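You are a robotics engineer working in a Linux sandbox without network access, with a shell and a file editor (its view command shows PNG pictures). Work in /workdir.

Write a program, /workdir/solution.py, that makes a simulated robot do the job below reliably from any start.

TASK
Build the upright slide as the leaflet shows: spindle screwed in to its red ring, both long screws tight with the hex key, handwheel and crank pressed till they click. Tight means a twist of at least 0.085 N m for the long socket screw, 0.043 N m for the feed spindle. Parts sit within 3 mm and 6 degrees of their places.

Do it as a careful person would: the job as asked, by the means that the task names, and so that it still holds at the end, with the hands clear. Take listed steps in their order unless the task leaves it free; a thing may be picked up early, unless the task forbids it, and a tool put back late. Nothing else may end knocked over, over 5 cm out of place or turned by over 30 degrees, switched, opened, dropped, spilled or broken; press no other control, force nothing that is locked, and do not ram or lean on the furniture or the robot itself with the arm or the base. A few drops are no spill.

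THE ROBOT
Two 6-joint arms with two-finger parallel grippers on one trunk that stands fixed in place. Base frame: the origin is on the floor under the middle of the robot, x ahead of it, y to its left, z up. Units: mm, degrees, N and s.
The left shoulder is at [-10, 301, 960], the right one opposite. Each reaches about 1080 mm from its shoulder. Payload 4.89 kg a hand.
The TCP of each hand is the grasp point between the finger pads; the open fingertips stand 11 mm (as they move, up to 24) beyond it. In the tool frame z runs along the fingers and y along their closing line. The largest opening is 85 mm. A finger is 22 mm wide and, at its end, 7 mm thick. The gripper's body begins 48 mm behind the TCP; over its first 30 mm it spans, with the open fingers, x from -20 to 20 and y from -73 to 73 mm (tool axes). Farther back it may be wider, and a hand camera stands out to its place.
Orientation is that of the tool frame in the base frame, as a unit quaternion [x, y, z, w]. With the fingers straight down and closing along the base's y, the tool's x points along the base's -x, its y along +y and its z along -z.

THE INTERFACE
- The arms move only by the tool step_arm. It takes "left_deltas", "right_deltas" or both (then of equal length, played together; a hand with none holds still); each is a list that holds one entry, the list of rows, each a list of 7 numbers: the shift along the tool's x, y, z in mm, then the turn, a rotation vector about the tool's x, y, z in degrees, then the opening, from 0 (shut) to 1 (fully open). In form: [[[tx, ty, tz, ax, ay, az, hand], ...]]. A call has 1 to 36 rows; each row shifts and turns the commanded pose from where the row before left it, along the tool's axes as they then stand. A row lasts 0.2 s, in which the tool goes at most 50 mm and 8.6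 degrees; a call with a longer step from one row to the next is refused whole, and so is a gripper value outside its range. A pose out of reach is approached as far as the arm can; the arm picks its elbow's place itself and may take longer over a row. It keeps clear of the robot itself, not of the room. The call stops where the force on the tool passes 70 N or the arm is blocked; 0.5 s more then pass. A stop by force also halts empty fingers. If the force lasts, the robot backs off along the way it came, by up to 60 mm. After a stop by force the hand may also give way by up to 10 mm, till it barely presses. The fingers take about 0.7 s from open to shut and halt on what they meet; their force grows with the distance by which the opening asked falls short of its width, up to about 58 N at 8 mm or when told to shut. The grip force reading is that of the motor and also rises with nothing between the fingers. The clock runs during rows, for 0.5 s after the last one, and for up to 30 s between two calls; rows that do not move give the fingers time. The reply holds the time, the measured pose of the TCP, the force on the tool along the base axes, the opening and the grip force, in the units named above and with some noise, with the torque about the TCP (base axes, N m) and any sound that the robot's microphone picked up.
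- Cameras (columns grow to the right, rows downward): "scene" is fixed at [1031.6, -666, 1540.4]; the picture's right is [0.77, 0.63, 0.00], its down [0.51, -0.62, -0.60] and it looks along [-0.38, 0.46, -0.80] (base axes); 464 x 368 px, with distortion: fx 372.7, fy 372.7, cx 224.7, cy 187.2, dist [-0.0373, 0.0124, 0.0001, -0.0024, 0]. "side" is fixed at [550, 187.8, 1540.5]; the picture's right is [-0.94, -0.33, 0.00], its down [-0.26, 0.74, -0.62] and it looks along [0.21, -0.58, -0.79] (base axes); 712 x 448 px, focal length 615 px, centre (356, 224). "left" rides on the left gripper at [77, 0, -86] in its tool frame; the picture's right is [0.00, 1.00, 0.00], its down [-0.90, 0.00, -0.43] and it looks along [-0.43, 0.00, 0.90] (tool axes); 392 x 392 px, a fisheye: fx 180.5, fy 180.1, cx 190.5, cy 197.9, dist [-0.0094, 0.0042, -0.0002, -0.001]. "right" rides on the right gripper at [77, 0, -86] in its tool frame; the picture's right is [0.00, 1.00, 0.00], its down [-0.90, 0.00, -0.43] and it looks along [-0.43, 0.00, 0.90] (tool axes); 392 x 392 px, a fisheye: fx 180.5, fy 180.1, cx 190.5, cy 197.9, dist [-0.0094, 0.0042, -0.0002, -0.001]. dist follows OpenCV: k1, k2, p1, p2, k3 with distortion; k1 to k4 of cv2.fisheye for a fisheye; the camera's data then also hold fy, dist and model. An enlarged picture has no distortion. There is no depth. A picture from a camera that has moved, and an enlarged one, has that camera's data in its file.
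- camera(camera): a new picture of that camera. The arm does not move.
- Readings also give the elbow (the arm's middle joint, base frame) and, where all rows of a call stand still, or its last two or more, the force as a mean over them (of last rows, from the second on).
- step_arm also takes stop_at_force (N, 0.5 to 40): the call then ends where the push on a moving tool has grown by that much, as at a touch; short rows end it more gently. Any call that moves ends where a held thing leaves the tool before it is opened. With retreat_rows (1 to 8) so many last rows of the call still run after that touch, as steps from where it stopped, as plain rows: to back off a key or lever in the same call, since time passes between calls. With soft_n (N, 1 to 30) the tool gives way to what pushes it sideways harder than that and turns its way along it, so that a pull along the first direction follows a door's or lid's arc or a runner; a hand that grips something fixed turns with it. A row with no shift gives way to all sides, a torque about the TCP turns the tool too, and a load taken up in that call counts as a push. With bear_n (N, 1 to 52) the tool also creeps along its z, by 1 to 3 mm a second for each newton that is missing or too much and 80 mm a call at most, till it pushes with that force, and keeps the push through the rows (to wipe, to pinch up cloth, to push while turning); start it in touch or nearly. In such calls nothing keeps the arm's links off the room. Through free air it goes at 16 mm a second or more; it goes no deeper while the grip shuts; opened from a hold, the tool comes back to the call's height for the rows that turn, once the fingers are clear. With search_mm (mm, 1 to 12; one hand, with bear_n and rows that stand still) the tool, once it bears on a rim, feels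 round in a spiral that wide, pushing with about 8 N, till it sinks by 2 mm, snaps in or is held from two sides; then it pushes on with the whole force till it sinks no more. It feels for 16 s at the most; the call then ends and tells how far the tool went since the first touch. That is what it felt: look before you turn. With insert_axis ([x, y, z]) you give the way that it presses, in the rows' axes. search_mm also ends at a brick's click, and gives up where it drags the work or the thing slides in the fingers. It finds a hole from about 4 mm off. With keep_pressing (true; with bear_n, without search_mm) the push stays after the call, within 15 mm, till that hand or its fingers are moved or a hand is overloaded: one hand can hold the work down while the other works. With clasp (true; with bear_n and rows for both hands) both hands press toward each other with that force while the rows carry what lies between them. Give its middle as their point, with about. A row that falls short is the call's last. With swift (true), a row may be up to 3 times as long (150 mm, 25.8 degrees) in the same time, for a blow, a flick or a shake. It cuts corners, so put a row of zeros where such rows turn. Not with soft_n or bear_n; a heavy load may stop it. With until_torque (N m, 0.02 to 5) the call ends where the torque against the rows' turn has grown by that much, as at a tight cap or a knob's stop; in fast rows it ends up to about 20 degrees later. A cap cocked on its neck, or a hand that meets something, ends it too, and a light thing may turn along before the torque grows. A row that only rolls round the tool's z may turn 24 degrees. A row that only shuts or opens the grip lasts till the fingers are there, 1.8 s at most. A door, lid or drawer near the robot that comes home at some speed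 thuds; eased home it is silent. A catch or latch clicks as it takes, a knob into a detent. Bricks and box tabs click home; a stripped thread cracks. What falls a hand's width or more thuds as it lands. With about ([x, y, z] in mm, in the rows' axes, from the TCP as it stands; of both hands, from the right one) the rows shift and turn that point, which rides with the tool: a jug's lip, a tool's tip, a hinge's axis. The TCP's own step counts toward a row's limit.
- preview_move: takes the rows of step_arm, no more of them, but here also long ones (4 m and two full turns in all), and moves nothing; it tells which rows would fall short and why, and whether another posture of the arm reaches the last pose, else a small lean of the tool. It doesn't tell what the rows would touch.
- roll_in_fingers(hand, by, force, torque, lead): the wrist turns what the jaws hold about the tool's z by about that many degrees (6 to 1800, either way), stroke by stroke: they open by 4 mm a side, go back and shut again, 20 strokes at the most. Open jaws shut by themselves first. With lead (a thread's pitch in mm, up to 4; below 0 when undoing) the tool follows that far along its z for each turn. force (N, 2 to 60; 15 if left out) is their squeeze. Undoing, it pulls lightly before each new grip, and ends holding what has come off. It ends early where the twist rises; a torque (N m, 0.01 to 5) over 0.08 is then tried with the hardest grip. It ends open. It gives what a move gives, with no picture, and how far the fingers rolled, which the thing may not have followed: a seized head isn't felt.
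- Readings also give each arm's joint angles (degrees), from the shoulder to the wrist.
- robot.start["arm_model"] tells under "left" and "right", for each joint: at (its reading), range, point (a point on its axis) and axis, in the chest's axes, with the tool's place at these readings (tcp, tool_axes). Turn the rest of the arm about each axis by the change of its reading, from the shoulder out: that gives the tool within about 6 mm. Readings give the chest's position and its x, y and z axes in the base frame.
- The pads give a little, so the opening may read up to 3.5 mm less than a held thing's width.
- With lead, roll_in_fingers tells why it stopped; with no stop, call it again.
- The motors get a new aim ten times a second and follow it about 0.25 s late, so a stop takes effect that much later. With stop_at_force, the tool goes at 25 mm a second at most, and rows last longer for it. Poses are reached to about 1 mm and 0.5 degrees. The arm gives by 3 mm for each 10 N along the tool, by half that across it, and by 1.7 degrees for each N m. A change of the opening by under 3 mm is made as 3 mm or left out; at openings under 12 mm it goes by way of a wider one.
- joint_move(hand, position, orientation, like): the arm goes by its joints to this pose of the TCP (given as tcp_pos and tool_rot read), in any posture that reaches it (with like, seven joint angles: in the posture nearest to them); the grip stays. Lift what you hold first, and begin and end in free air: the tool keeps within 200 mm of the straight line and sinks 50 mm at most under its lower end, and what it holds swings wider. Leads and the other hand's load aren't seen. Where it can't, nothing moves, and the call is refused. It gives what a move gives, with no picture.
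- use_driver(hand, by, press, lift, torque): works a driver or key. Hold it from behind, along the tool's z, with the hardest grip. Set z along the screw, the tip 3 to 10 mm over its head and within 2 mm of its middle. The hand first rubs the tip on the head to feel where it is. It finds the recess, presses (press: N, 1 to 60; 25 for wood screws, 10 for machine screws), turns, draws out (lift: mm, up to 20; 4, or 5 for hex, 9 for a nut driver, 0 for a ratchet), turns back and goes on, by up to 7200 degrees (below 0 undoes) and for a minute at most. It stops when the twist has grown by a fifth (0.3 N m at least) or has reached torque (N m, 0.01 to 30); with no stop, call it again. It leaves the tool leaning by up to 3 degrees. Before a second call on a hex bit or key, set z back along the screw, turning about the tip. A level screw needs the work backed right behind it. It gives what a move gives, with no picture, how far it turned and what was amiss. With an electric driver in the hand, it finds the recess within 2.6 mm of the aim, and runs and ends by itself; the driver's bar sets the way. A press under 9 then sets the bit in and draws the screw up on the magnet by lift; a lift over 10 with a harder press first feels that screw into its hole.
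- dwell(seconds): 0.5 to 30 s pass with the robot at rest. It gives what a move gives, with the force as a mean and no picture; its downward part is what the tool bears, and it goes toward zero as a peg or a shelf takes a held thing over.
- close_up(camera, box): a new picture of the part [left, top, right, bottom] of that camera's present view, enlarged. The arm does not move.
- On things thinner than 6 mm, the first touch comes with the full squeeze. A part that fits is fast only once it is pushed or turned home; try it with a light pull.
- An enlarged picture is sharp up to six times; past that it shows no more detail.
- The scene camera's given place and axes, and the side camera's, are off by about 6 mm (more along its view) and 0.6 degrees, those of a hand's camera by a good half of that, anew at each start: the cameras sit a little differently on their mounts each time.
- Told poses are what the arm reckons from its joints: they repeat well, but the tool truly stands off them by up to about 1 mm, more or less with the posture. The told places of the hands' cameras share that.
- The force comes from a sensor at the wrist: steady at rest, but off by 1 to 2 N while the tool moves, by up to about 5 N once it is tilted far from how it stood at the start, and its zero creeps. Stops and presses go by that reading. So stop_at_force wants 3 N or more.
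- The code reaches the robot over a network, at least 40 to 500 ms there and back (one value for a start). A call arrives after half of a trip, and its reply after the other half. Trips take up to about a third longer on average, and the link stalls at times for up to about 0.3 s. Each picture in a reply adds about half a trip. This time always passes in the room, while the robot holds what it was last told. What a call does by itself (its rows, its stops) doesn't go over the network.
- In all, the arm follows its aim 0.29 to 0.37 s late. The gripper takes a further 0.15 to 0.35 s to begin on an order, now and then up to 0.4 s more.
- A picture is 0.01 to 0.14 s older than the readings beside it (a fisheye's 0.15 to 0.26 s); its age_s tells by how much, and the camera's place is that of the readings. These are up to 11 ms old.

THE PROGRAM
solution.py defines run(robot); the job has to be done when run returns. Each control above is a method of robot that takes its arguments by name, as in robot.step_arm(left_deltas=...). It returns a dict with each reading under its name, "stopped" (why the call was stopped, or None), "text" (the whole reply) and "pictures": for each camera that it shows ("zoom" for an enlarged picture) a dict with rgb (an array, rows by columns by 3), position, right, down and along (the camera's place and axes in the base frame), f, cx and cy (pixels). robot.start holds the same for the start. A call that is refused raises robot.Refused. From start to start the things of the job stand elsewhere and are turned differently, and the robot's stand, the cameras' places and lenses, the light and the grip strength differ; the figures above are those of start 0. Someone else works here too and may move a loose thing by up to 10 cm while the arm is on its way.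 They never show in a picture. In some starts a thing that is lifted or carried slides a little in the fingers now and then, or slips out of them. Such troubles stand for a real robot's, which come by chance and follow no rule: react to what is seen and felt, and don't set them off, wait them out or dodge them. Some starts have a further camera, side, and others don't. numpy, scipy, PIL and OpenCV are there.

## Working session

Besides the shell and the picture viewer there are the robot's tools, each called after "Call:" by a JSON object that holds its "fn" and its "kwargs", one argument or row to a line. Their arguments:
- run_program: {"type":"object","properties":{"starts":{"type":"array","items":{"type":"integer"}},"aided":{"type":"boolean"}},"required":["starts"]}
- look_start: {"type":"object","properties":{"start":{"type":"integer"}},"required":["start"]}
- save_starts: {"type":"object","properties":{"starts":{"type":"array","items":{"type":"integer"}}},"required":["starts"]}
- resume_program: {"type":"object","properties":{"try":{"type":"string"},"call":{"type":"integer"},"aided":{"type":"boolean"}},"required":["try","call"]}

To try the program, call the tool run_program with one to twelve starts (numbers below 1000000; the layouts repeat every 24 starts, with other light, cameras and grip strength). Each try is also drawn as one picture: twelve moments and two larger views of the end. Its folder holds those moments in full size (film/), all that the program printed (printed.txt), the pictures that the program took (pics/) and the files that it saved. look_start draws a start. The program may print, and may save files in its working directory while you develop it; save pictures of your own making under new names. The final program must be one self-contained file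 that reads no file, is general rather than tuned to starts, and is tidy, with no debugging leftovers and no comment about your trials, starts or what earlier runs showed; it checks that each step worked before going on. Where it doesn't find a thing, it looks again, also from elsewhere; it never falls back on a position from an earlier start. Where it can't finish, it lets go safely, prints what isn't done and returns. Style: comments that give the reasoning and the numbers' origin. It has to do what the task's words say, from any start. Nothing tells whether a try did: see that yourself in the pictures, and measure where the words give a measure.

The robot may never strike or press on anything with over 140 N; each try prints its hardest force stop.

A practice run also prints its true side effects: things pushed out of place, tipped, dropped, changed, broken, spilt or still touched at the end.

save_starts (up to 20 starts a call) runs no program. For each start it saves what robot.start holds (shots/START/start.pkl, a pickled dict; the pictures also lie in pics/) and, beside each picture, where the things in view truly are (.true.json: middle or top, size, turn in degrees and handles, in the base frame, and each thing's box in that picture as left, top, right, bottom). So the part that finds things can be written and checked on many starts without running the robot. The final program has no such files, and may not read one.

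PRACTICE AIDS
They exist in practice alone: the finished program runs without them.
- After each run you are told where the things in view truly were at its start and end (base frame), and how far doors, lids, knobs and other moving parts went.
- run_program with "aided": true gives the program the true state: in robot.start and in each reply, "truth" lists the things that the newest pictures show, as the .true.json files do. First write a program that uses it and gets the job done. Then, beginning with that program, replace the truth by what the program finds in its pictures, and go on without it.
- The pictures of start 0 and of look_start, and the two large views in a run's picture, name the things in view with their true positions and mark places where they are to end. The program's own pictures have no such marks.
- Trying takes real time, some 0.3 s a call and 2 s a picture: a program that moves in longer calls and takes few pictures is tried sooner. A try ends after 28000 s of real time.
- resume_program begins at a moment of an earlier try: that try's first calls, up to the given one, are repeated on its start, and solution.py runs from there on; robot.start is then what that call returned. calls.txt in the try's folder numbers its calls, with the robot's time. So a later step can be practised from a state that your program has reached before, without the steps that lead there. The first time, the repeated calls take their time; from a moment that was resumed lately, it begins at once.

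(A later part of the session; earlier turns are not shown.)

Call:
{"fn": "run_program", "kwargs": {
  "starts": [252,261,248,243,249,251,255,258,250,260,276,285]
}}

```text
start 252: the program ran to its end; ended at 1752 s after 826 calls; force stops 0; side effects: none; picture: runs/055_start252/film.png
truly, at the start (base frame, mm): slide foot middle [885.0, -204.0, 751.0], turned -16.0 degrees; guide column middle [785.0, -90.0, 794.0], turned -90.0 degrees; red buffer ring middle [751.0, -159.0, 744.0], turned -91.0 degrees; guide column middle [830.0, -90.0, 794.0], turned -90.0 degrees; red buffer ring middle [969.0, 8.0, 744.0], turned -30.0 degrees; slide table middle [767.0, -228.0, 761.0], turned -115.0 degrees; thrust ring middle [919.0, 44.0, 743.0], turned 65.0 degrees; head plate middle [930.0, -460.0, 748.0], turned 9.0 degrees; graduated collar middle [868.0, -305.0, 746.0], turned 37.0 degrees; long socket screw middle [784.0, -22.0, 806.0], turned -90.0 degrees; long socket screw middle [820.0, -22.0, 806.0], turned -90.0 degrees; feed spindle middle [875.0, -90.0, 786.0], turned -90.0 degrees; slide handwheel middle [943.0, -339.0, 748.0], turned 8.0 degrees; crank handle middle [761.0, 33.0, 746.0], turned 0.0 degrees; stepped shaft middle [780.0, 90.0, 774.0], turned -90.0 degrees; gear spacer middle [770.0, 190.0, 744.0], turned -90.0 degrees
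truly, at the end (base frame, mm): slide foot middle [794.0, -356.0, 751.0], turned -16.0 degrees; guide column middle [771.0, -349.0, 802.0], turned 39.0 degrees; red buffer ring middle [818.0, -362.0, 766.0], turned -40.0 degrees; guide column middle [818.0, -363.0, 802.0], turned -73.0 degrees; red buffer ring middle [772.0, -350.0, 766.0], turned 93.0 degrees; slide table middle [793.0, -360.0, 791.0], turned -16.0 degrees; head plate middle [795.0, -356.0, 856.0], turned -16.0 degrees; graduated collar middle [795.0, -356.0, 870.0], turned -52.0 degrees; long socket screw middle [771.0, -349.0, 808.0], turned 44.0 degrees; long socket screw middle [817.0, -362.0, 808.0], turned 60.0 degrees; feed spindle middle [795.0, -356.0, 844.0], turned -31.0 degrees; slide handwheel middle [795.0, -356.0, 885.0], turned -16.0 degrees; crank handle middle [813.0, -361.0, 903.0], turned 45.0 degrees; blue hex key middle [877.0, -22.0, 797.0], turned -90.0 degrees; leaflet middle [1174.0, -235.0, 873.0], turned -104.0 degrees
  setback: the head plate has turned in the fingers
  setback: the head plate left the fingers
  setback: the key has turned in the fingers
  setback: the handwheel has turned in the fingers
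  setback: the handwheel left the fingers
The upright slide is built.

start 261: the program ran to its end; ended at 1831 s after 706 calls; force stops 0; side effects: none; picture: runs/055_start261/film.png
truly, at the start (base frame, mm): slide foot middle [825.0, -579.0, 751.0], turned -8.0 degrees; guide column middle [735.0, -190.0, 794.0], turned -90.0 degrees; red buffer ring middle [771.0, -284.0, 744.0], turned 23.0 degrees; guide column middle [780.0, -190.0, 794.0], turned -90.0 degrees; red buffer ring middle [847.0, -324.0, 744.0], turned -159.0 degrees; slide table middle [929.0, -391.0, 761.0], turned -79.0 degrees; thrust ring middle [790.0, -347.0, 743.0], turned 116.0 degrees; head plate middle [818.0, -415.0, 748.0], turned -90.0 degrees; graduated collar middle [787.0, -157.0, 746.0], turned 89.0 degrees; long socket screw middle [734.0, -122.0, 806.0], turned -90.0 degrees; long socket screw middle [770.0, -122.0, 806.0], turned -90.0 degrees; feed spindle middle [825.0, -190.0, 786.0], turned -90.0 degrees; slide handwheel middle [694.0, -300.0, 748.0], turned 138.0 degrees; crank handle middle [888.0, -234.0, 746.0], turned 123.0 degrees; stepped shaft middle [730.0, -10.0, 774.0], turned -90.0 degrees; short shaft middle [765.0, -10.0, 767.0], turned -90.0 degrees
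truly, at the end (base frame, mm): slide foot middle [818.0, -530.0, 751.0], turned -8.0 degrees; guide column middle [794.0, -527.0, 802.0], turned -88.0 degrees; red buffer ring middle [842.0, -534.0, 766.0], turned 20.0 degrees; guide column middle [841.0, -534.0, 802.0], turned -98.0 degrees; red buffer ring middle [794.0, -526.0, 766.0], turned -164.0 degrees; slide table middle [817.0, -534.0, 791.0], turned -9.0 degrees; thrust ring middle [818.0, -530.0, 848.0], turned 120.0 degrees; head plate middle [818.0, -530.0, 856.0], turned -9.0 degrees; graduated collar middle [818.0, -530.0, 870.0], turned -85.0 degrees; long socket screw middle [794.0, -527.0, 808.0], turned 20.0 degrees; long socket screw middle [842.0, -534.0, 808.0], turned 36.0 degrees; feed spindle middle [818.0, -530.0, 844.0], turned -23.0 degrees; slide handwheel middle [818.0, -530.0, 885.0], turned -9.0 degrees; crank handle middle [836.0, -533.0, 903.0], turned 38.0 degrees; leaflet middle [1101.0, -348.0, 873.0], turned -93.0 degrees
truly, parts that move: door turns from 0 (shut) to 100 (open) degrees: 0 at the start, 0 to 0 on the way, 0 at the end
The upright slide is built.

start 248: the program ran to its end; ended at 1579 s after 736 calls; force stops 0; side effects: none; picture: runs/055_start248/film.png
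truly, at the start (base frame, mm): slide foot middle [784.0, -338.0, 751.0], turned 5.0 degrees; guide column middle [785.0, -90.0, 794.0], turned -90.0 degrees; red buffer ring middle [913.0, -390.0, 744.0], turned -161.0 degrees; guide column middle [830.0, -90.0, 794.0], turned -90.0 degrees; red buffer ring middle [977.0, 44.0, 744.0], turned 112.0 degrees; slide table middle [995.0, -193.0, 761.0], turned -101.0 degrees; thrust ring middle [917.0, -442.0, 743.0], turned 60.0 degrees; head plate middle [789.0, -213.0, 748.0], turned -145.0 degrees; graduated collar middle [919.0, -328.0, 746.0], turned -165.0 degrees; long socket screw middle [784.0, -22.0, 806.0], turned -90.0 degrees; long socket screw middle [820.0, -22.0, 806.0], turned -90.0 degrees; feed spindle middle [875.0, -90.0, 786.0], turned -90.0 degrees; slide handwheel middle [891.0, -215.0, 748.0], turned 179.0 degrees; crank handle middle [742.0, 36.0, 746.0], turned -22.0 degrees; stepped shaft middle [780.0, 90.0, 774.0], turned -90.0 degrees; short shaft middle [815.0, 90.0, 767.0], turned -90.0 degrees
truly, at the end (base frame, mm): slide foot middle [784.0, -338.0, 751.0], turned 5.0 degrees; guide column middle [760.0, -340.0, 802.0], turned 129.0 degrees; red buffer ring middle [761.0, -340.0, 766.0], turned 158.0 degrees; guide column middle [808.0, -336.0, 802.0], turned -73.0 degrees; red buffer ring middle [808.0, -336.0, 766.0], turned 35.0 degrees; slide table middle [784.0, -342.0, 791.0], turned 4.0 degrees; thrust ring middle [784.0, -338.0, 848.0], turned -137.0 degrees; head plate middle [784.0, -338.0, 856.0], turned -176.0 degrees; graduated collar middle [784.0, -338.0, 870.0], turned 36.0 degrees; long socket screw middle [760.0, -340.0, 808.0], turned 21.0 degrees; long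 socket screw middle [808.0, -336.0, 808.0], turned 66.0 degrees; feed spindle middle [784.0, -338.0, 844.0], turned -27.0 degrees; slide handwheel middle [784.0, -338.0, 885.0], turned 7.0 degrees; crank handle middle [803.0, -336.0, 903.0], turned 50.0 degrees; blue hex key middle [876.0, -22.0, 797.0], turned -90.0 degrees; leaflet middle [1179.0, -202.0, 873.0], turned -89.0 degrees
truly, parts that move: door turns from 0 (shut) to 100 (open) degrees: 0 at the start, 0 to 0 on the way, 0 at the end
  setback: the table has turned in the fingers
  setback: the table left the fingers
  setback: the table is not where it was
  setback: the thrust ring left the fingers
The upright slide is built.

start 243: the program ran to its end; ended at 1592 s after 679 calls; force stops 0; side effects: none; picture: runs/055_start243/film.png
truly, at the start (base frame, mm): slide foot middle [830.0, -309.0, 751.0], turned 88.0 degrees; guide column middle [685.0, -140.0, 794.0], turned -90.0 degrees; red buffer ring middle [748.0, -464.0, 744.0], turned -135.0 degrees; guide column middle [730.0, -140.0, 794.0], turned -90.0 degrees; red buffer ring middle [912.0, -231.0, 744.0], turned -168.0 degrees; slide table middle [711.0, -263.0, 761.0], turned -43.0 degrees; thrust ring middle [927.0, -345.0, 743.0], turned 96.0 degrees; head plate middle [758.0, -521.0, 748.0], turned -169.0 degrees; graduated collar middle [628.0, -136.0, 746.0], turned 157.0 degrees; long socket screw middle [684.0, -72.0, 806.0], turned -90.0 degrees; long socket screw middle [720.0, -72.0, 806.0], turned -90.0 degrees; feed spindle middle [775.0, -140.0, 786.0], turned -90.0 degrees; slide handwheel middle [900.0, -436.0, 748.0], turned 97.0 degrees; crank handle middle [825.0, -153.0, 746.0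], turned 149.0 degrees; stepped shaft middle [680.0, 40.0, 774.0], turned -90.0 degrees; blue hex key middle [776.0, -72.0, 797.0], turned -90.0 degrees
truly, at the end (base frame, mm): slide foot middle [831.0, -309.0, 751.0], turned 88.0 degrees; guide column middle [832.0, -285.0, 802.0], turned 139.0 degrees; red buffer ring middle [830.0, -333.0, 766.0], turned 104.0 degrees; guide column middle [830.0, -333.0, 802.0], turned -91.0 degrees; red buffer ring middle [832.0, -284.0, 766.0], turned -49.0 degrees; slide table middle [827.0, -308.0, 791.0], turned -92.0 degrees; thrust ring middle [831.0, -308.0, 848.0], turned 80.0 degrees; head plate middle [831.0, -309.0, 856.0], turned -92.0 degrees; graduated collar middle [831.0, -309.0, 870.0], turned -143.0 degrees; long socket screw middle [832.0, -285.0, 808.0], turned 117.0 degrees; long socket screw middle [830.0, -333.0, 808.0], turned -93.0 degrees; feed spindle middle [831.0, -308.0, 844.0], turned -1.0 degrees; slide handwheel middle [831.0, -308.0, 885.0], turned -91.0 degrees; crank handle middle [830.0, -327.0, 903.0], turned 89.0 degrees; leaflet middle [1087.0, -347.0, 873.0], turned -80.0 degrees; blue hex key middle [775.0, -72.0, 797.0], turned -90.0 degrees
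The upright slide is built.

start 249: the program ran to its end; ended at 1416 s after 627 calls; force stops 0; side effects: none; picture: runs/055_start249/film.png
truly, at the start (base frame, mm): slide foot middle [954.0, -349.0, 751.0], turned -85.0 degrees; guide column middle [785.0, -190.0, 794.0], turned -90.0 degrees; red buffer ring middle [879.0, -259.0, 744.0], turned -79.0 degrees; guide column middle [830.0, -190.0, 794.0], turned -90.0 degrees; red buffer ring middle [811.0, -65.0, 744.0], turned -154.0 degrees; slide table middle [852.0, -360.0, 761.0], turned -103.0 degrees; thrust ring middle [743.0, -295.0, 743.0], turned 64.0 degrees; head plate middle [799.0, -509.0, 748.0], turned -97.0 degrees; graduated collar middle [760.0, -390.0, 746.0], turned -108.0 degrees; long socket screw middle [784.0, -122.0, 806.0], turned -90.0 degrees; long socket screw middle [820.0, -122.0, 806.0], turned -90.0 degrees; feed spindle middle [875.0, -190.0, 786.0], turned -90.0 degrees; slide handwheel middle [937.0, -474.0, 748.0], turned -39.0 degrees; crank handle middle [928.0, -214.0, 746.0], turned -178.0 degrees; stepped shaft middle [780.0, -10.0, 774.0], turned -90.0 degrees; gear spacer middle [770.0, 90.0, 744.0], turned -90.0 degrees
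truly, at the end (base frame, mm): slide foot middle [895.0, -356.0, 751.0], turned -85.0 degrees; guide column middle [893.0, -332.0, 802.0], turned 119.0 degrees; red buffer ring middle [893.0, -332.0, 766.0], turned -48.0 degrees; guide column middle [897.0, -380.0, 802.0], turned -82.0 degrees; red buffer ring middle [897.0, -381.0, 766.0], turned 50.0 degrees; slide table middle [891.0, -356.0, 791.0], turned -85.0 degrees; thrust ring middle [895.0, -356.0, 848.0], turned -6.0 degrees; head plate middle [895.0, -356.0, 856.0], turned -86.0 degrees; graduated collar middle [895.0, -356.0, 870.0], turned -164.0 degrees; long socket screw middle [893.0, -332.0, 808.0], turned 8.0 degrees; long socket screw middle [897.0, -380.0, 808.0], turned 39.0 degrees; feed spindle middle [895.0, -356.0, 844.0], turned -40.0 degrees; slide handwheel middle [895.0, -356.0, 885.0], turned -85.0 degrees; crank handle middle [897.0, -375.0, 903.0], turned 36.0 degrees; blue hex key middle [877.0, -122.0, 797.0], turned -90.0 degrees; leaflet middle [1186.0, -325.0, 873.0], turned -86.0 degrees
The upright slide is built.

start 251: the program ran to its end; ended at 1518 s after 736 calls; force stops 0; side effects: none; picture: runs/055_start251/film.png
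truly, at the start (base frame, mm): slide foot middle [917.0, -218.0, 751.0], turned 55.0 degrees; guide column middle [785.0, -90.0, 794.0], turned -90.0 degrees; red buffer ring middle [753.0, 53.0, 744.0], turned 22.0 degrees; guide column middle [830.0, -90.0, 794.0], turned -90.0 degrees; red buffer ring middle [1049.0, -228.0, 744.0], turned -178.0 degrees; slide table middle [796.0, -204.0, 761.0], turned 172.0 degrees; thrust ring middle [731.0, -266.0, 743.0], turned -74.0 degrees; head plate middle [799.0, -354.0, 748.0], turned 102.0 degrees; graduated collar middle [1045.0, -169.0, 746.0], turned 116.0 degrees; long socket screw middle [784.0, -22.0, 806.0], turned -90.0 degrees; long socket screw middle [820.0, -22.0, 806.0], turned -90.0 degrees; feed spindle middle [875.0, -90.0, 786.0], turned -90.0 degrees; slide handwheel middle [937.0, -400.0, 748.0], turned 4.0 degrees; crank handle middle [733.0, -142.0, 746.0], turned 34.0 degrees; stepped shaft middle [780.0, 90.0, 774.0], turned -90.0 degrees; short shaft middle [815.0, 90.0, 767.0], turned -90.0 degrees
truly, at the end (base frame, mm): slide foot middle [870.0, -280.0, 751.0], turned 25.0 degrees; guide column middle [892.0, -270.0, 802.0], turned 81.0 degrees; red buffer ring middle [848.0, -290.0, 766.0], turned -57.0 degrees; guide column middle [848.0, -290.0, 802.0], turned -66.0 degrees; red buffer ring middle [892.0, -270.0, 766.0], turned -131.0 degrees; slide table middle [868.0, -276.0, 791.0], turned -154.0 degrees; thrust ring middle [870.0, -280.0, 848.0], turned -31.0 degrees; head plate middle [870.0, -280.0, 856.0], turned 25.0 degrees; graduated collar middle [870.0, -280.0, 870.0], turned 148.0 degrees; long socket screw middle [891.0, -270.0, 808.0], turned -108.0 degrees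; long socket screw middle [848.0, -290.0, 808.0], turned -71.0 degrees; feed spindle middle [870.0, -280.0, 844.0], turned -177.0 degrees; slide handwheel middle [870.0, -280.0, 885.0], turned -156.0 degrees; crank handle middle [853.0, -288.0, 903.0], turned 45.0 degrees; blue hex key middle [876.0, -22.0, 797.0], turned -90.0 degrees; leaflet middle [1184.0, -252.0, 873.0], turned -90.0 degrees
  setback: the collar is not where it was
  setback: the column left the fingers
  setback: the spindle left the fingers
  setback: the head plate left the fingers
The upright slide is built.

start 255: the program ran to its end; ended at 1860 s after 730 calls; force stops 0; side effects: none; picture: runs/055_start255/film.png
truly, at the start (base frame, mm): slide foot middle [934.0, -276.0, 751.0], turned -73.0 degrees; guide column middle [785.0, -140.0, 794.0], turned -90.0 degrees; red buffer ring middle [735.0, -368.0, 744.0], turned 96.0 degrees; guide column middle [830.0, -140.0, 794.0], turned -90.0 degrees; red buffer ring middle [754.0, -280.0, 744.0], turned -72.0 degrees; slide table middle [763.0, -198.0, 761.0], turned 24.0 degrees; thrust ring middle [914.0, -14.0, 743.0], turned -57.0 degrees; head plate middle [960.0, -523.0, 748.0], turned 5.0 degrees; graduated collar middle [830.0, -294.0, 746.0], turned -38.0 degrees; long socket screw middle [784.0, -72.0, 806.0], turned -90.0 degrees; long socket screw middle [820.0, -72.0, 806.0], turned -90.0 degrees; feed spindle middle [875.0, -140.0, 786.0], turned -90.0 degrees; slide handwheel middle [819.0, -378.0, 748.0], turned 137.0 degrees; crank handle middle [1020.0, -118.0, 746.0], turned -12.0 degrees; stepped shaft middle [780.0, 40.0, 774.0], turned -90.0 degrees; gear spacer middle [770.0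, 140.0, 744.0], turned -90.0 degrees
truly, at the end (base frame, mm): slide foot middle [895.0, -430.0, 751.0], turned -103.0 degrees; guide column middle [901.0, -406.0, 802.0], turned 30.0 degrees; red buffer ring middle [889.0, -453.0, 766.0], turned 84.0 degrees; guide column middle [889.0, -453.0, 802.0], turned -85.0 degrees; red buffer ring middle [901.0, -406.0, 766.0], turned -7.0 degrees; slide table middle [891.0, -428.0, 791.0], turned -104.0 degrees; thrust ring middle [895.0, -429.0, 848.0], turned 173.0 degrees; head plate middle [895.0, -430.0, 856.0], turned -104.0 degrees; graduated collar middle [895.0, -430.0, 870.0], turned 174.0 degrees; long socket screw middle [900.0, -406.0, 808.0], turned 52.0 degrees; long socket screw middle [889.0, -453.0, 808.0], turned -121.0 degrees; feed spindle middle [895.0, -429.0, 844.0], turned -30.0 degrees; slide handwheel middle [895.0, -429.0, 885.0], turned -104.0 degrees; crank handle middle [891.0, -448.0, 903.0], turned 33.0 degrees; leaflet middle [1189.0, -284.0, 873.0], turned -84.0 degrees; blue hex key middle [875.0, -71.0, 797.0], turned -90.0 degrees
The upright slide is built.

start 258: the program ran to its end; ended at 1206 s after 476 calls; force stops 0; side effects: none; picture: runs/055_start258/film.png
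truly, at the start (base frame, mm): slide foot middle [896.0, -283.0, 751.0], turned 96.0 degrees; guide column middle [785.0, -90.0, 794.0], turned -90.0 degrees; red buffer ring middle [817.0, -367.0, 744.0], turned 91.0 degrees; guide column middle [830.0, -90.0, 794.0], turned -90.0 degrees; red buffer ring middle [799.0, -149.0, 744.0], turned -138.0 degrees; slide table middle [1015.0, 37.0, 761.0], turned 124.0 degrees; thrust ring middle [968.0, -403.0, 743.0], turned -77.0 degrees; head plate middle [814.0, -510.0, 748.0], turned -13.0 degrees; graduated collar middle [948.0, -139.0, 746.0], turned 147.0 degrees; long socket screw middle [784.0, -22.0, 806.0], turned -90.0 degrees; long socket screw middle [820.0, -22.0, 806.0], turned -90.0 degrees; feed spindle middle [875.0, -90.0, 786.0], turned -90.0 degrees; slide handwheel middle [744.0, -276.0, 748.0], turned -131.0 degrees; crank handle middle [1027.0, -126.0, 746.0], turned 146.0 degrees; door middle [150.0, -606.0, 999.0], turned to 0.0 degrees (shut 0.0, open 100.0); stepped shaft middle [780.0, 90.0, 774.0], turned -90.0 degrees
truly, at the end (base frame, mm): slide foot middle [896.0, -283.0, 751.0], turned 96.0 degrees; guide column middle [893.0, -259.0, 802.0], turned -141.0 degrees; red buffer ring middle [893.0, -259.0, 766.0], turned 58.0 degrees; guide column middle [898.0, -307.0, 802.0], turned -101.0 degrees; red buffer ring middle [898.0, -307.0, 766.0], turned -123.0 degrees; slide table middle [892.0, -283.0, 791.0], turned -85.0 degrees; thrust ring middle [896.0, -282.0, 848.0], turned -56.0 degrees; head plate middle [896.0, -282.0, 856.0], turned -84.0 degrees; graduated collar middle [948.0, -139.0, 746.0], turned 147.0 degrees; long socket screw middle [1010.0, -309.0, 744.0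], turned -81.0 degrees; long socket screw middle [820.0, -22.0, 806.0], turned -90.0 degrees; feed spindle middle [896.0, -283.0, 844.0], turned 140.0 degrees; slide handwheel middle [744.0, -276.0, 748.0], turned -131.0 degrees; crank handle middle [771.0, -205.0, 746.0], turned 147.0 degrees; leaflet middle [1189.0, -210.0, 873.0], turned -82.0 degrees; blue hex key middle [876.0, -22.0, 797.0], turned -90.0 degrees
truly, parts that move: door turns from 0 (shut) to 100 (open) degrees: 0 at the start, 0 to 0 on the way, 0 at the end
  setback: no clear way for the arm
  setback: no clear way for the arm
  setback: no clear way for the arm
  setback: no clear way for the arm
  setback: no clear way for the arm
  setback: no clear way for the arm
  setback: no clear way for the arm
  setback: no clear way for the arm
  setback: no clear way for the arm
  setback: no clear way for the arm
  setback: no clear way for the arm
  setback: no clear way for the arm
Not done: putting a screw in; putting a screw in; tightening a screw; tightening a screw; putting the key back; fitting the collar; fitting the handwheel; pressing the handwheel home; fitting the crank; pressing the crank home; clearing the hands

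start 250: the program ran to its end; ended at 1251 s after 600 calls; force stops 0; side effects: none; picture: runs/055_start250/film.png
truly, at the start (base frame, mm): slide foot middle [719.0, 414.0, 751.0], turned -58.0 degrees; guide column middle [513.0, 456.0, 794.0], turned -45.0 degrees; red buffer ring middle [627.0, 461.0, 744.0], turned 75.0 degrees; guide column middle [545.0, 488.0, 794.0], turned -45.0 degrees; red buffer ring middle [816.0, 312.0, 744.0], turned -121.0 degrees; slide table middle [552.0, 374.0, 761.0], turned 6.0 degrees; thrust ring middle [704.0, 578.0, 743.0], turned -21.0 degrees; head plate middle [669.0, 277.0, 748.0], turned -65.0 degrees; graduated collar middle [782.0, 501.0, 746.0], turned 15.0 degrees; long socket screw middle [464.0, 503.0, 806.0], turned -45.0 degrees; long socket screw middle [489.0, 529.0, 806.0], turned -45.0 degrees; feed spindle middle [576.0, 520.0, 786.0], turned -45.0 degrees; slide handwheel middle [869.0, 251.0, 748.0], turned 136.0 degrees; crank handle middle [575.0, 649.0, 747.0], turned -30.0 degrees; blue hex key middle [529.0, 568.0, 797.0], turned -45.0 degrees; stepped shaft middle [382.0, 580.0, 774.0], turned -45.0 degrees
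truly, at the end (base frame, mm): slide foot middle [720.0, 416.0, 751.0], turned -57.0 degrees; guide column middle [707.0, 436.0, 802.0], turned 69.0 degrees; red buffer ring middle [734.0, 395.0, 766.0], turned 86.0 degrees; guide column middle [733.0, 396.0, 802.0], turned -57.0 degrees; red buffer ring middle [707.0, 437.0, 766.0], turned -149.0 degrees; slide table middle [717.0, 414.0, 791.0], turned -57.0 degrees; thrust ring middle [720.0, 416.0, 848.0], turned -80.0 degrees; head plate middle [720.0, 416.0, 856.0], turned -58.0 degrees; graduated collar middle [720.0, 416.0, 870.0], turned -12.0 degrees; long socket screw middle [707.0, 436.0, 808.0], turned 174.0 degrees; long socket screw middle [733.0, 396.0, 808.0], turned 76.0 degrees; feed spindle middle [720.0, 416.0, 844.0], turned 17.0 degrees; slide handwheel middle [720.0, 416.0, 885.0], turned -56.0 degrees; crank handle middle [731.0, 400.0, 903.0], turned 30.0 degrees; door middle [428.0, -358.0, 999.0], turned to 0.0 degrees (shut 0.0, open 100.0); blue hex key middle [529.0, 568.0, 797.0], turned -45.0 degrees
truly, parts that move: door turns from 0 (shut) to 100 (open) degrees: 0 at the start, 0 to 0 on the way, 0 at the end
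The upright slide is built.

start 260: the program ran to its end; ended at 1401 s after 623 calls; force stops 0; side effects: none; picture: runs/055_start260/film.png
truly, at the start (base frame, mm): slide foot middle [777.0, 396.0, 751.0], turned -115.0 degrees; guide column middle [513.0, 456.0, 794.0], turned -45.0 degrees; red buffer ring middle [461.0, 417.0, 744.0], turned -91.0 degrees; guide column middle [545.0, 488.0, 794.0], turned -45.0 degrees; red buffer ring middle [804.0, 264.0, 744.0], turned 146.0 degrees; slide table middle [636.0, 384.0, 761.0], turned -137.0 degrees; thrust ring middle [536.0, 644.0, 743.0], turned 148.0 degrees; head plate middle [713.0, 217.0, 748.0], turned -35.0 degrees; graduated collar middle [847.0, 327.0, 746.0], turned 134.0 degrees; long socket screw middle [464.0, 503.0, 806.0], turned -45.0 degrees; long socket screw middle [489.0, 529.0, 806.0], turned -45.0 degrees; feed spindle middle [576.0, 520.0, 786.0], turned -45.0 degrees; slide handwheel middle [556.0, 416.0, 748.0], turned 63.0 degrees; crank handle middle [624.0, 681.0, 746.0], turned 26.0 degrees; blue hex key middle [529.0, 568.0, 797.0], turned -45.0 degrees; stepped shaft middle [382.0, 580.0, 774.0], turned -45.0 degrees
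truly, at the end (base frame, mm): slide foot middle [777.0, 396.0, 751.0], turned -115.0 degrees; guide column middle [787.0, 418.0, 802.0], turned 65.0 degrees; red buffer ring middle [766.0, 375.0, 766.0], turned -84.0 degrees; guide column middle [766.0, 374.0, 802.0], turned -59.0 degrees; red buffer ring middle [787.0, 418.0, 766.0], turned 174.0 degrees; slide table middle [773.0, 398.0, 791.0], turned -114.0 degrees; thrust ring middle [777.0, 396.0, 848.0], turned -85.0 degrees; head plate middle [777.0, 396.0, 856.0], turned -115.0 degrees; graduated collar middle [777.0, 396.0, 870.0], turned 124.0 degrees; long socket screw middle [787.0, 418.0, 808.0], turned 54.0 degrees; long socket screw middle [767.0, 374.0, 808.0], turned 66.0 degrees; feed spindle middle [777.0, 396.0, 844.0], turned -143.0 degrees; slide handwheel middle [777.0, 396.0, 885.0], turned -115.0 degrees; crank handle middle [769.0, 379.0, 903.0], turned -160.0 degrees; door middle [428.0, -358.0, 999.0], turned to 0.0 degrees (shut 0.0, open 100.0); leaflet middle [889.0, 580.0, 873.0], turned -39.0 degrees
truly, parts that move: door turns from 0 (shut) to 100 (open) degrees: 0 at the start, 0 to 0 on the way, 0 at the end
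  setback: the fingers did not close on the table
  setback: the table is not where it was
The upright slide is built.

start 276: the program ran to its end; ended at 1689 s after 718 calls; force stops 0; side effects: none; picture: runs/055_start276/film.png
truly, at the start (base frame, mm): slide foot middle [885.0, -204.0, 751.0], turned -16.0 degrees; guide column middle [785.0, -90.0, 794.0], turned -90.0 degrees; red buffer ring middle [751.0, -159.0, 744.0], turned -91.0 degrees; guide column middle [830.0, -90.0, 794.0], turned -90.0 degrees; red buffer ring middle [969.0, 8.0, 744.0], turned -30.0 degrees; slide table middle [767.0, -228.0, 761.0], turned -115.0 degrees; thrust ring middle [919.0, 44.0, 743.0], turned 65.0 degrees; head plate middle [930.0, -460.0, 748.0], turned 9.0 degrees; graduated collar middle [868.0, -305.0, 746.0], turned 37.0 degrees; long socket screw middle [784.0, -22.0, 806.0], turned -90.0 degrees; long socket screw middle [820.0, -22.0, 806.0], turned -90.0 degrees; feed spindle middle [875.0, -90.0, 786.0], turned -90.0 degrees; slide handwheel middle [943.0, -339.0, 748.0], turned 8.0 degrees; crank handle middle [761.0, 33.0, 746.0], turned 0.0 degrees; stepped shaft middle [780.0, 90.0, 774.0], turned -90.0 degrees; gear spacer middle [770.0, 190.0, 744.0], turned -90.0 degrees
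truly, at the end (base frame, mm): slide foot middle [795.0, -354.0, 751.0], turned -16.0 degrees; guide column middle [772.0, -348.0, 802.0], turned 39.0 degrees; red buffer ring middle [819.0, -361.0, 766.0], turned -39.0 degrees; guide column middle [818.0, -361.0, 802.0], turned -72.0 degrees; red buffer ring middle [772.0, -347.0, 766.0], turned 88.0 degrees; slide table middle [794.0, -358.0, 791.0], turned -16.0 degrees; thrust ring middle [795.0, -354.0, 848.0], turned -58.0 degrees; head plate middle [795.0, -354.0, 856.0], turned -16.0 degrees; graduated collar middle [795.0, -354.0, 870.0], turned -53.0 degrees; long socket screw middle [772.0, -348.0, 808.0], turned 45.0 degrees; long socket screw middle [818.0, -361.0, 808.0], turned 59.0 degrees; feed spindle middle [795.0, -354.0, 844.0], turned -32.0 degrees; slide handwheel middle [795.0, -354.0, 885.0], turned -17.0 degrees; crank handle middle [813.0, -360.0, 903.0], turned 45.0 degrees; blue hex key middle [876.0, -21.0, 797.0], turned -90.0 degrees; leaflet middle [1174.0, -235.0, 873.0], turned -104.0 degrees
The upright slide is built.

start 285: the program ran to its end; ended at 1711 s after 745 calls; force stops 0; side effects: none; picture: runs/055_start285/film.png
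truly, at the start (base frame, mm): slide foot middle [825.0, -579.0, 751.0], turned -8.0 degrees; guide column middle [735.0, -190.0, 794.0], turned -90.0 degrees; red buffer ring middle [771.0, -284.0, 744.0], turned 23.0 degrees; guide column middle [780.0, -190.0, 794.0], turned -90.0 degrees; red buffer ring middle [847.0, -324.0, 744.0], turned -159.0 degrees; slide table middle [929.0, -391.0, 761.0], turned -79.0 degrees; thrust ring middle [790.0, -347.0, 743.0], turned 116.0 degrees; head plate middle [818.0, -415.0, 748.0], turned -90.0 degrees; graduated collar middle [787.0, -157.0, 746.0], turned 89.0 degrees; long socket screw middle [734.0, -122.0, 806.0], turned -90.0 degrees; long socket screw middle [770.0, -122.0, 806.0], turned -90.0 degrees; feed spindle middle [825.0, -190.0, 786.0], turned -90.0 degrees; slide handwheel middle [694.0, -300.0, 748.0], turned 138.0 degrees; crank handle middle [888.0, -234.0, 746.0], turned 123.0 degrees; stepped shaft middle [730.0, -10.0, 774.0], turned -90.0 degrees; short shaft middle [765.0, -10.0, 767.0], turned -90.0 degrees
truly, at the end (base frame, mm): slide foot middle [820.0, -530.0, 751.0], turned -9.0 degrees; guide column middle [844.0, -534.0, 802.0], turned -88.0 degrees; red buffer ring middle [797.0, -527.0, 766.0], turned 21.0 degrees; guide column middle [797.0, -526.0, 802.0], turned -97.0 degrees; red buffer ring middle [844.0, -533.0, 766.0], turned -162.0 degrees; slide table middle [821.0, -526.0, 791.0], turned 171.0 degrees; thrust ring middle [820.0, -530.0, 848.0], turned 121.0 degrees; head plate middle [820.0, -530.0, 856.0], turned -9.0 degrees; graduated collar middle [820.0, -530.0, 870.0], turned 80.0 degrees; long socket screw middle [844.0, -534.0, 808.0], turned 25.0 degrees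; long socket screw middle [797.0, -527.0, 808.0], turned 30.0 degrees; feed spindle middle [820.0, -530.0, 844.0], turned -40.0 degrees; slide handwheel middle [820.0, -530.0, 885.0], turned 171.0 degrees; crank handle middle [802.0, -527.0, 903.0], turned 39.0 degrees; leaflet middle [1101.0, -348.0, 873.0], turned -93.0 degrees
truly, parts that move: door turns from 0 (shut) to 100 (open) degrees: 0 at the start, 0 to 0 on the way, 0 at the end
The upright slide is built.
```

```bash
cd /workdir; grep -n "=======" runs/055_start258/log.txt | tail -3; tail -75 runs/055_start258/log.txt | cut -c1-260
```

```text
189:[ 786.0|294] attempt ('=======', 'fit', [('thrust ring', 0)], True) cpu 2.1
216:[ 895.6|342] attempt ('=======', 'fit', [('head plate', 0)], True) cpu 3.7
320:[1181.1|471] attempt ('=======', 'fit', [('screw', -24.0)], False) cpu 35.2
[1008.2|393]     step_arm {'stop_at_force': 8, 'soft_n': 3} [782.0, -21.1, 894.0] F [0.0, 0.5, -0.2] T [-0.05, 0.03, 0.01] w 9.5 
[1011.5|394]     step_arm {'stop_at_force': 8, 'soft_n': 3} [782.3, -21.0, 882.0] F [1.0, 0.6, -0.3] T [-0.07, -0.03, 0.0] w 9.5 stopped in row 13 (right hand): the force on the tool changed by as mu
[1011.5|394] lower_onto ('miss', array([ 0.37, -0.17,  0.01])) cpu 0.7
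[1016.8|397] stand ('screw', array([781.47, -20.91, 806.75])) cpu 1.3
[1018.9|399] look tilt 0 dist 160 f 832 cpu 0.2
[1018.9|399]   match68 inspect screw q0.90 [ 0.28 -0.27] [781.54 -20.83 744.75] 
[1029.2|404]   settle [  0.3   -0.59 -14.3 ] 0.13 [-0.6  -0.39  0.1 ] 0.13 [-0.6  -0.39  0.1 ] 0.13 [-0.1   0.41 -0.8 ] 0.13
[1032.3|405]     step_arm {'stop_at_force': 6} [781.0, -21.8, 881.9] F [-0.5, 0.7, -0.5] T [-0.06, -0.03, 0.0] w 23.5 
[1036.4|407] pick ('screw', '[780.9  -21.49 881.9 ] z[ 0.  0. -1.] yaw 0', 24, 'w', 9.2, 'hold', '[  0.     0.   137.36] z[ 0.  0. -1.] yaw -135') cpu 0.0
[1044.2|410] look tilt 0 dist 374 f 667 cpu 0.5
[1044.2|410]   match69 find_again foot q0.99 [ 0.06  0.27 -0.07] [ 896.52 -281.27  740.75] 
[1048.0|412] look tilt 0 dist 170 f 832 cpu 0.2
[1048.0|412]   match70 aim face q0.88 [-0.3  -0.45] [ 893.4  -257.89  864.75] 
[1048.0|413]   match71 hold screw q0.92 [ 0.04 -0.24  0.2  -0.06 -0.  ] [ 935.41 -317.51  806.35] 
[1048.0|413] measure_hold (True, '[  0.36  -0.33 137.35] z[-0.  0. -1.] yaw -135') cpu 0.5
[1048.0|413] lower_onto RAISED no clear way for the arm
[1048.0|413] ##   setback: no clear way for the arm
[1062.2|418] look tilt 0 dist 374 f 662 cpu 0.2
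[1062.2|418]   match72 find_again foot q0.99 [-0.12 -0.55  0.01] [ 895.97 -281.26  740.75] 
[1066.0|420] look tilt 0 dist 170 f 826 cpu 0.2
[1066.0|420]   match73 aim face q0.88 [ 0.03 -0.76] [ 893.22 -258.18  864.75] 
[1069.6|422]   match74 hold screw q0.92 [ 0.02 -0.19  0.14 -0.01  0.01] [ 936.41 -318.24  827.24] 
[1069.6|422] measure_hold (True, '[  0.28  -0.24 137.36] z[-0.  0. -1.] yaw -135') cpu 0.5
[1069.6|422] lower_onto RAISED no clear way for the arm
[1069.6|422] ##   setback: no clear way for the arm
[1087.1|429] look tilt 0 dist 373 f 667 cpu 0.2
[1087.1|429]   match75 find_again foot q0.99 [0.02 0.14 0.38] [ 896.11 -280.89  740.75] 
[1090.8|431] look tilt 0 dist 170 f 826 cpu 0.2
[1090.8|431]   match76 aim face q0.89 [-0.16 -1.05] [ 893.16 -258.1   864.75] 
[1090.8|432]   match77 hold screw q0.92 [-0.02 -0.26  0.19 -0.02  0.  ] [ 936.55 -317.97  807.04] 
[1090.8|432] measure_hold (True, '[  0.39  -0.21 137.36] z[-0.  0. -1.] yaw -135') cpu 0.6
[1090.8|432] lower_onto RAISED no clear way for the arm
[1090.8|432] ##   setback: no clear way for the arm
[1105.1|437] look tilt 0 dist 374 f 662 cpu 0.2
[1105.1|437]   match78 find_again foot q0.99 [-0.06 -0.11 -0.18] [ 896.   -281.06  740.75] 
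[1108.8|439] look tilt 0 dist 170 f 831 cpu 0.2
[1108.8|439]   match79 aim face q0.90 [ 0.21 -0.81] [ 893.45 -258.04  864.75] 
[1112.4|441]   match80 hold screw q0.93 [-0.02 -0.18  0.11 -0.01  0.01] [ 936.3  -317.18  827.44] 
[1112.4|441] measure_hold (True, '[  0.23  -0.14 137.36] z[-0.  0. -1.] yaw -135') cpu 0.5
[1112.4|441] lower_onto RAISED no clear way for the arm
[1112.4|441] ##   setback: no clear way for the arm
[1130.1|448] look tilt 0 dist 374 f 654 cpu 0.2
[1130.1|448]   match81 find_again foot q0.99 [ 0.06  0.16 -0.09] [ 896.16 -281.16  740.75] 
[1133.9|450] look tilt 0 dist 170 f 832 cpu 0.2
[1133.9|450]   match82 aim face q0.93 [-0.03 -0.8 ] [ 893.34 -258.12  864.75] 
[1133.9|451]   match83 hold screw q0.93 [-0.06 -0.25  0.2  -0.06 -0.  ] [ 935.44 -317.57  806.65] 
[1133.9|451] measure_hold (True, '[  0.36  -0.13 137.35] z[-0.  0. -1.] yaw -135') cpu 0.5
[1133.9|451] lower_onto RAISED no clear way for the arm
[1133.9|451] ##   setback: no clear way for the arm
[1138.9|452] ##   setback: no clear way for the arm
[1156.0|459] look tilt 0 dist 374 f 662 cpu 0.2
[1156.0|459]   match84 find_again foot q0.99 [ 0.02 -0.16 -0.15] [ 896.   -281.3   740.75] 
[1159.7|461] look tilt 0 dist 170 f 828 cpu 0.2
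[1159.7|461]   match85 aim face q0.81 [-0.44 -0.08] [ 892.77 -257.54  864.75] 
[1159.7|462]   match86 hold screw q0.93 [-0.08 -0.26  0.18 -0.03  0.  ] [ 937.36 -316.77  806.14] 
[1159.7|462] measure_hold (True, '[  0.34  -0.09 137.36] z[-0. -0. -1.] yaw -135') cpu 0.4
[1159.7|462] lower_onto RAISED no clear way for the arm
[1159.7|462] ##   setback: no clear way for the arm
[1173.7|467] look tilt 0 dist 374 f 662 cpu 0.2
[1173.7|467]   match87 find_again foot q0.99 [-0.07  0.1  -0.07] [ 896.1  -281.38  740.75] 
[1177.5|469] look tilt 0 dist 170 f 826 cpu 0.2
[1177.5|469]   match88 aim face q0.90 [-0.15 -0.65] [ 893.19 -258.19  864.75] 
[1181.1|471]   match89 hold screw q0.94 [-0.07 -0.19  0.12  0.01  0.01] [ 937.7  -318.45  826.83] 
[1181.1|471] measure_hold (True, '[  0.26  -0.04 137.37] z[-0.  0. -1.] yaw -135') cpu 0.6
[1181.1|471] lower_onto RAISED no clear way for the arm
[1181.1|471] ##   setback: no clear way for the arm
[1181.1|471] attempt ('=======', 'fit', [('screw', -24.0)], False) cpu 35.2
[1181.1|471] look RAISED no place from which to look
[1181.1|471] stand RAISED no place from which to look
[1181.1|471] look RAISED no place from which to look
[1181.1|471] stand RAISED no place from which to look
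[1197.5|472]     step_arm {'stop_at_force': 6} [936.4, -318.2, 900.2] F [-0.3, 1.1, 0.8] T [-0.11, 0.04, 0.02] w 9.5 stopped in row 24 (right hand): the force on the tool changed by as mu
[1202.7|475]     step_arm {} [936.7, -318.3, 927.6] F [0.2, 0.9, -1.4] T [-0.09, 0.05, -0.01] w 18.5  heard: thud
[1205.7|476]     step_arm {'stop_at_force': 10} [936.8, -318.1, 979.2] F [-0.1, 0.2, -0.7] T [0.0, 0.02, -0.03] w 18.5 
[1205.7|476] ## Not done: putting a screw in; putting a screw in; tightening a screw; tightening a screw; putting the key back; fitting the collar; fitting the handwheel; pressing the handwheel home; fitting the crank; pressing the crank home; clearing the han
```

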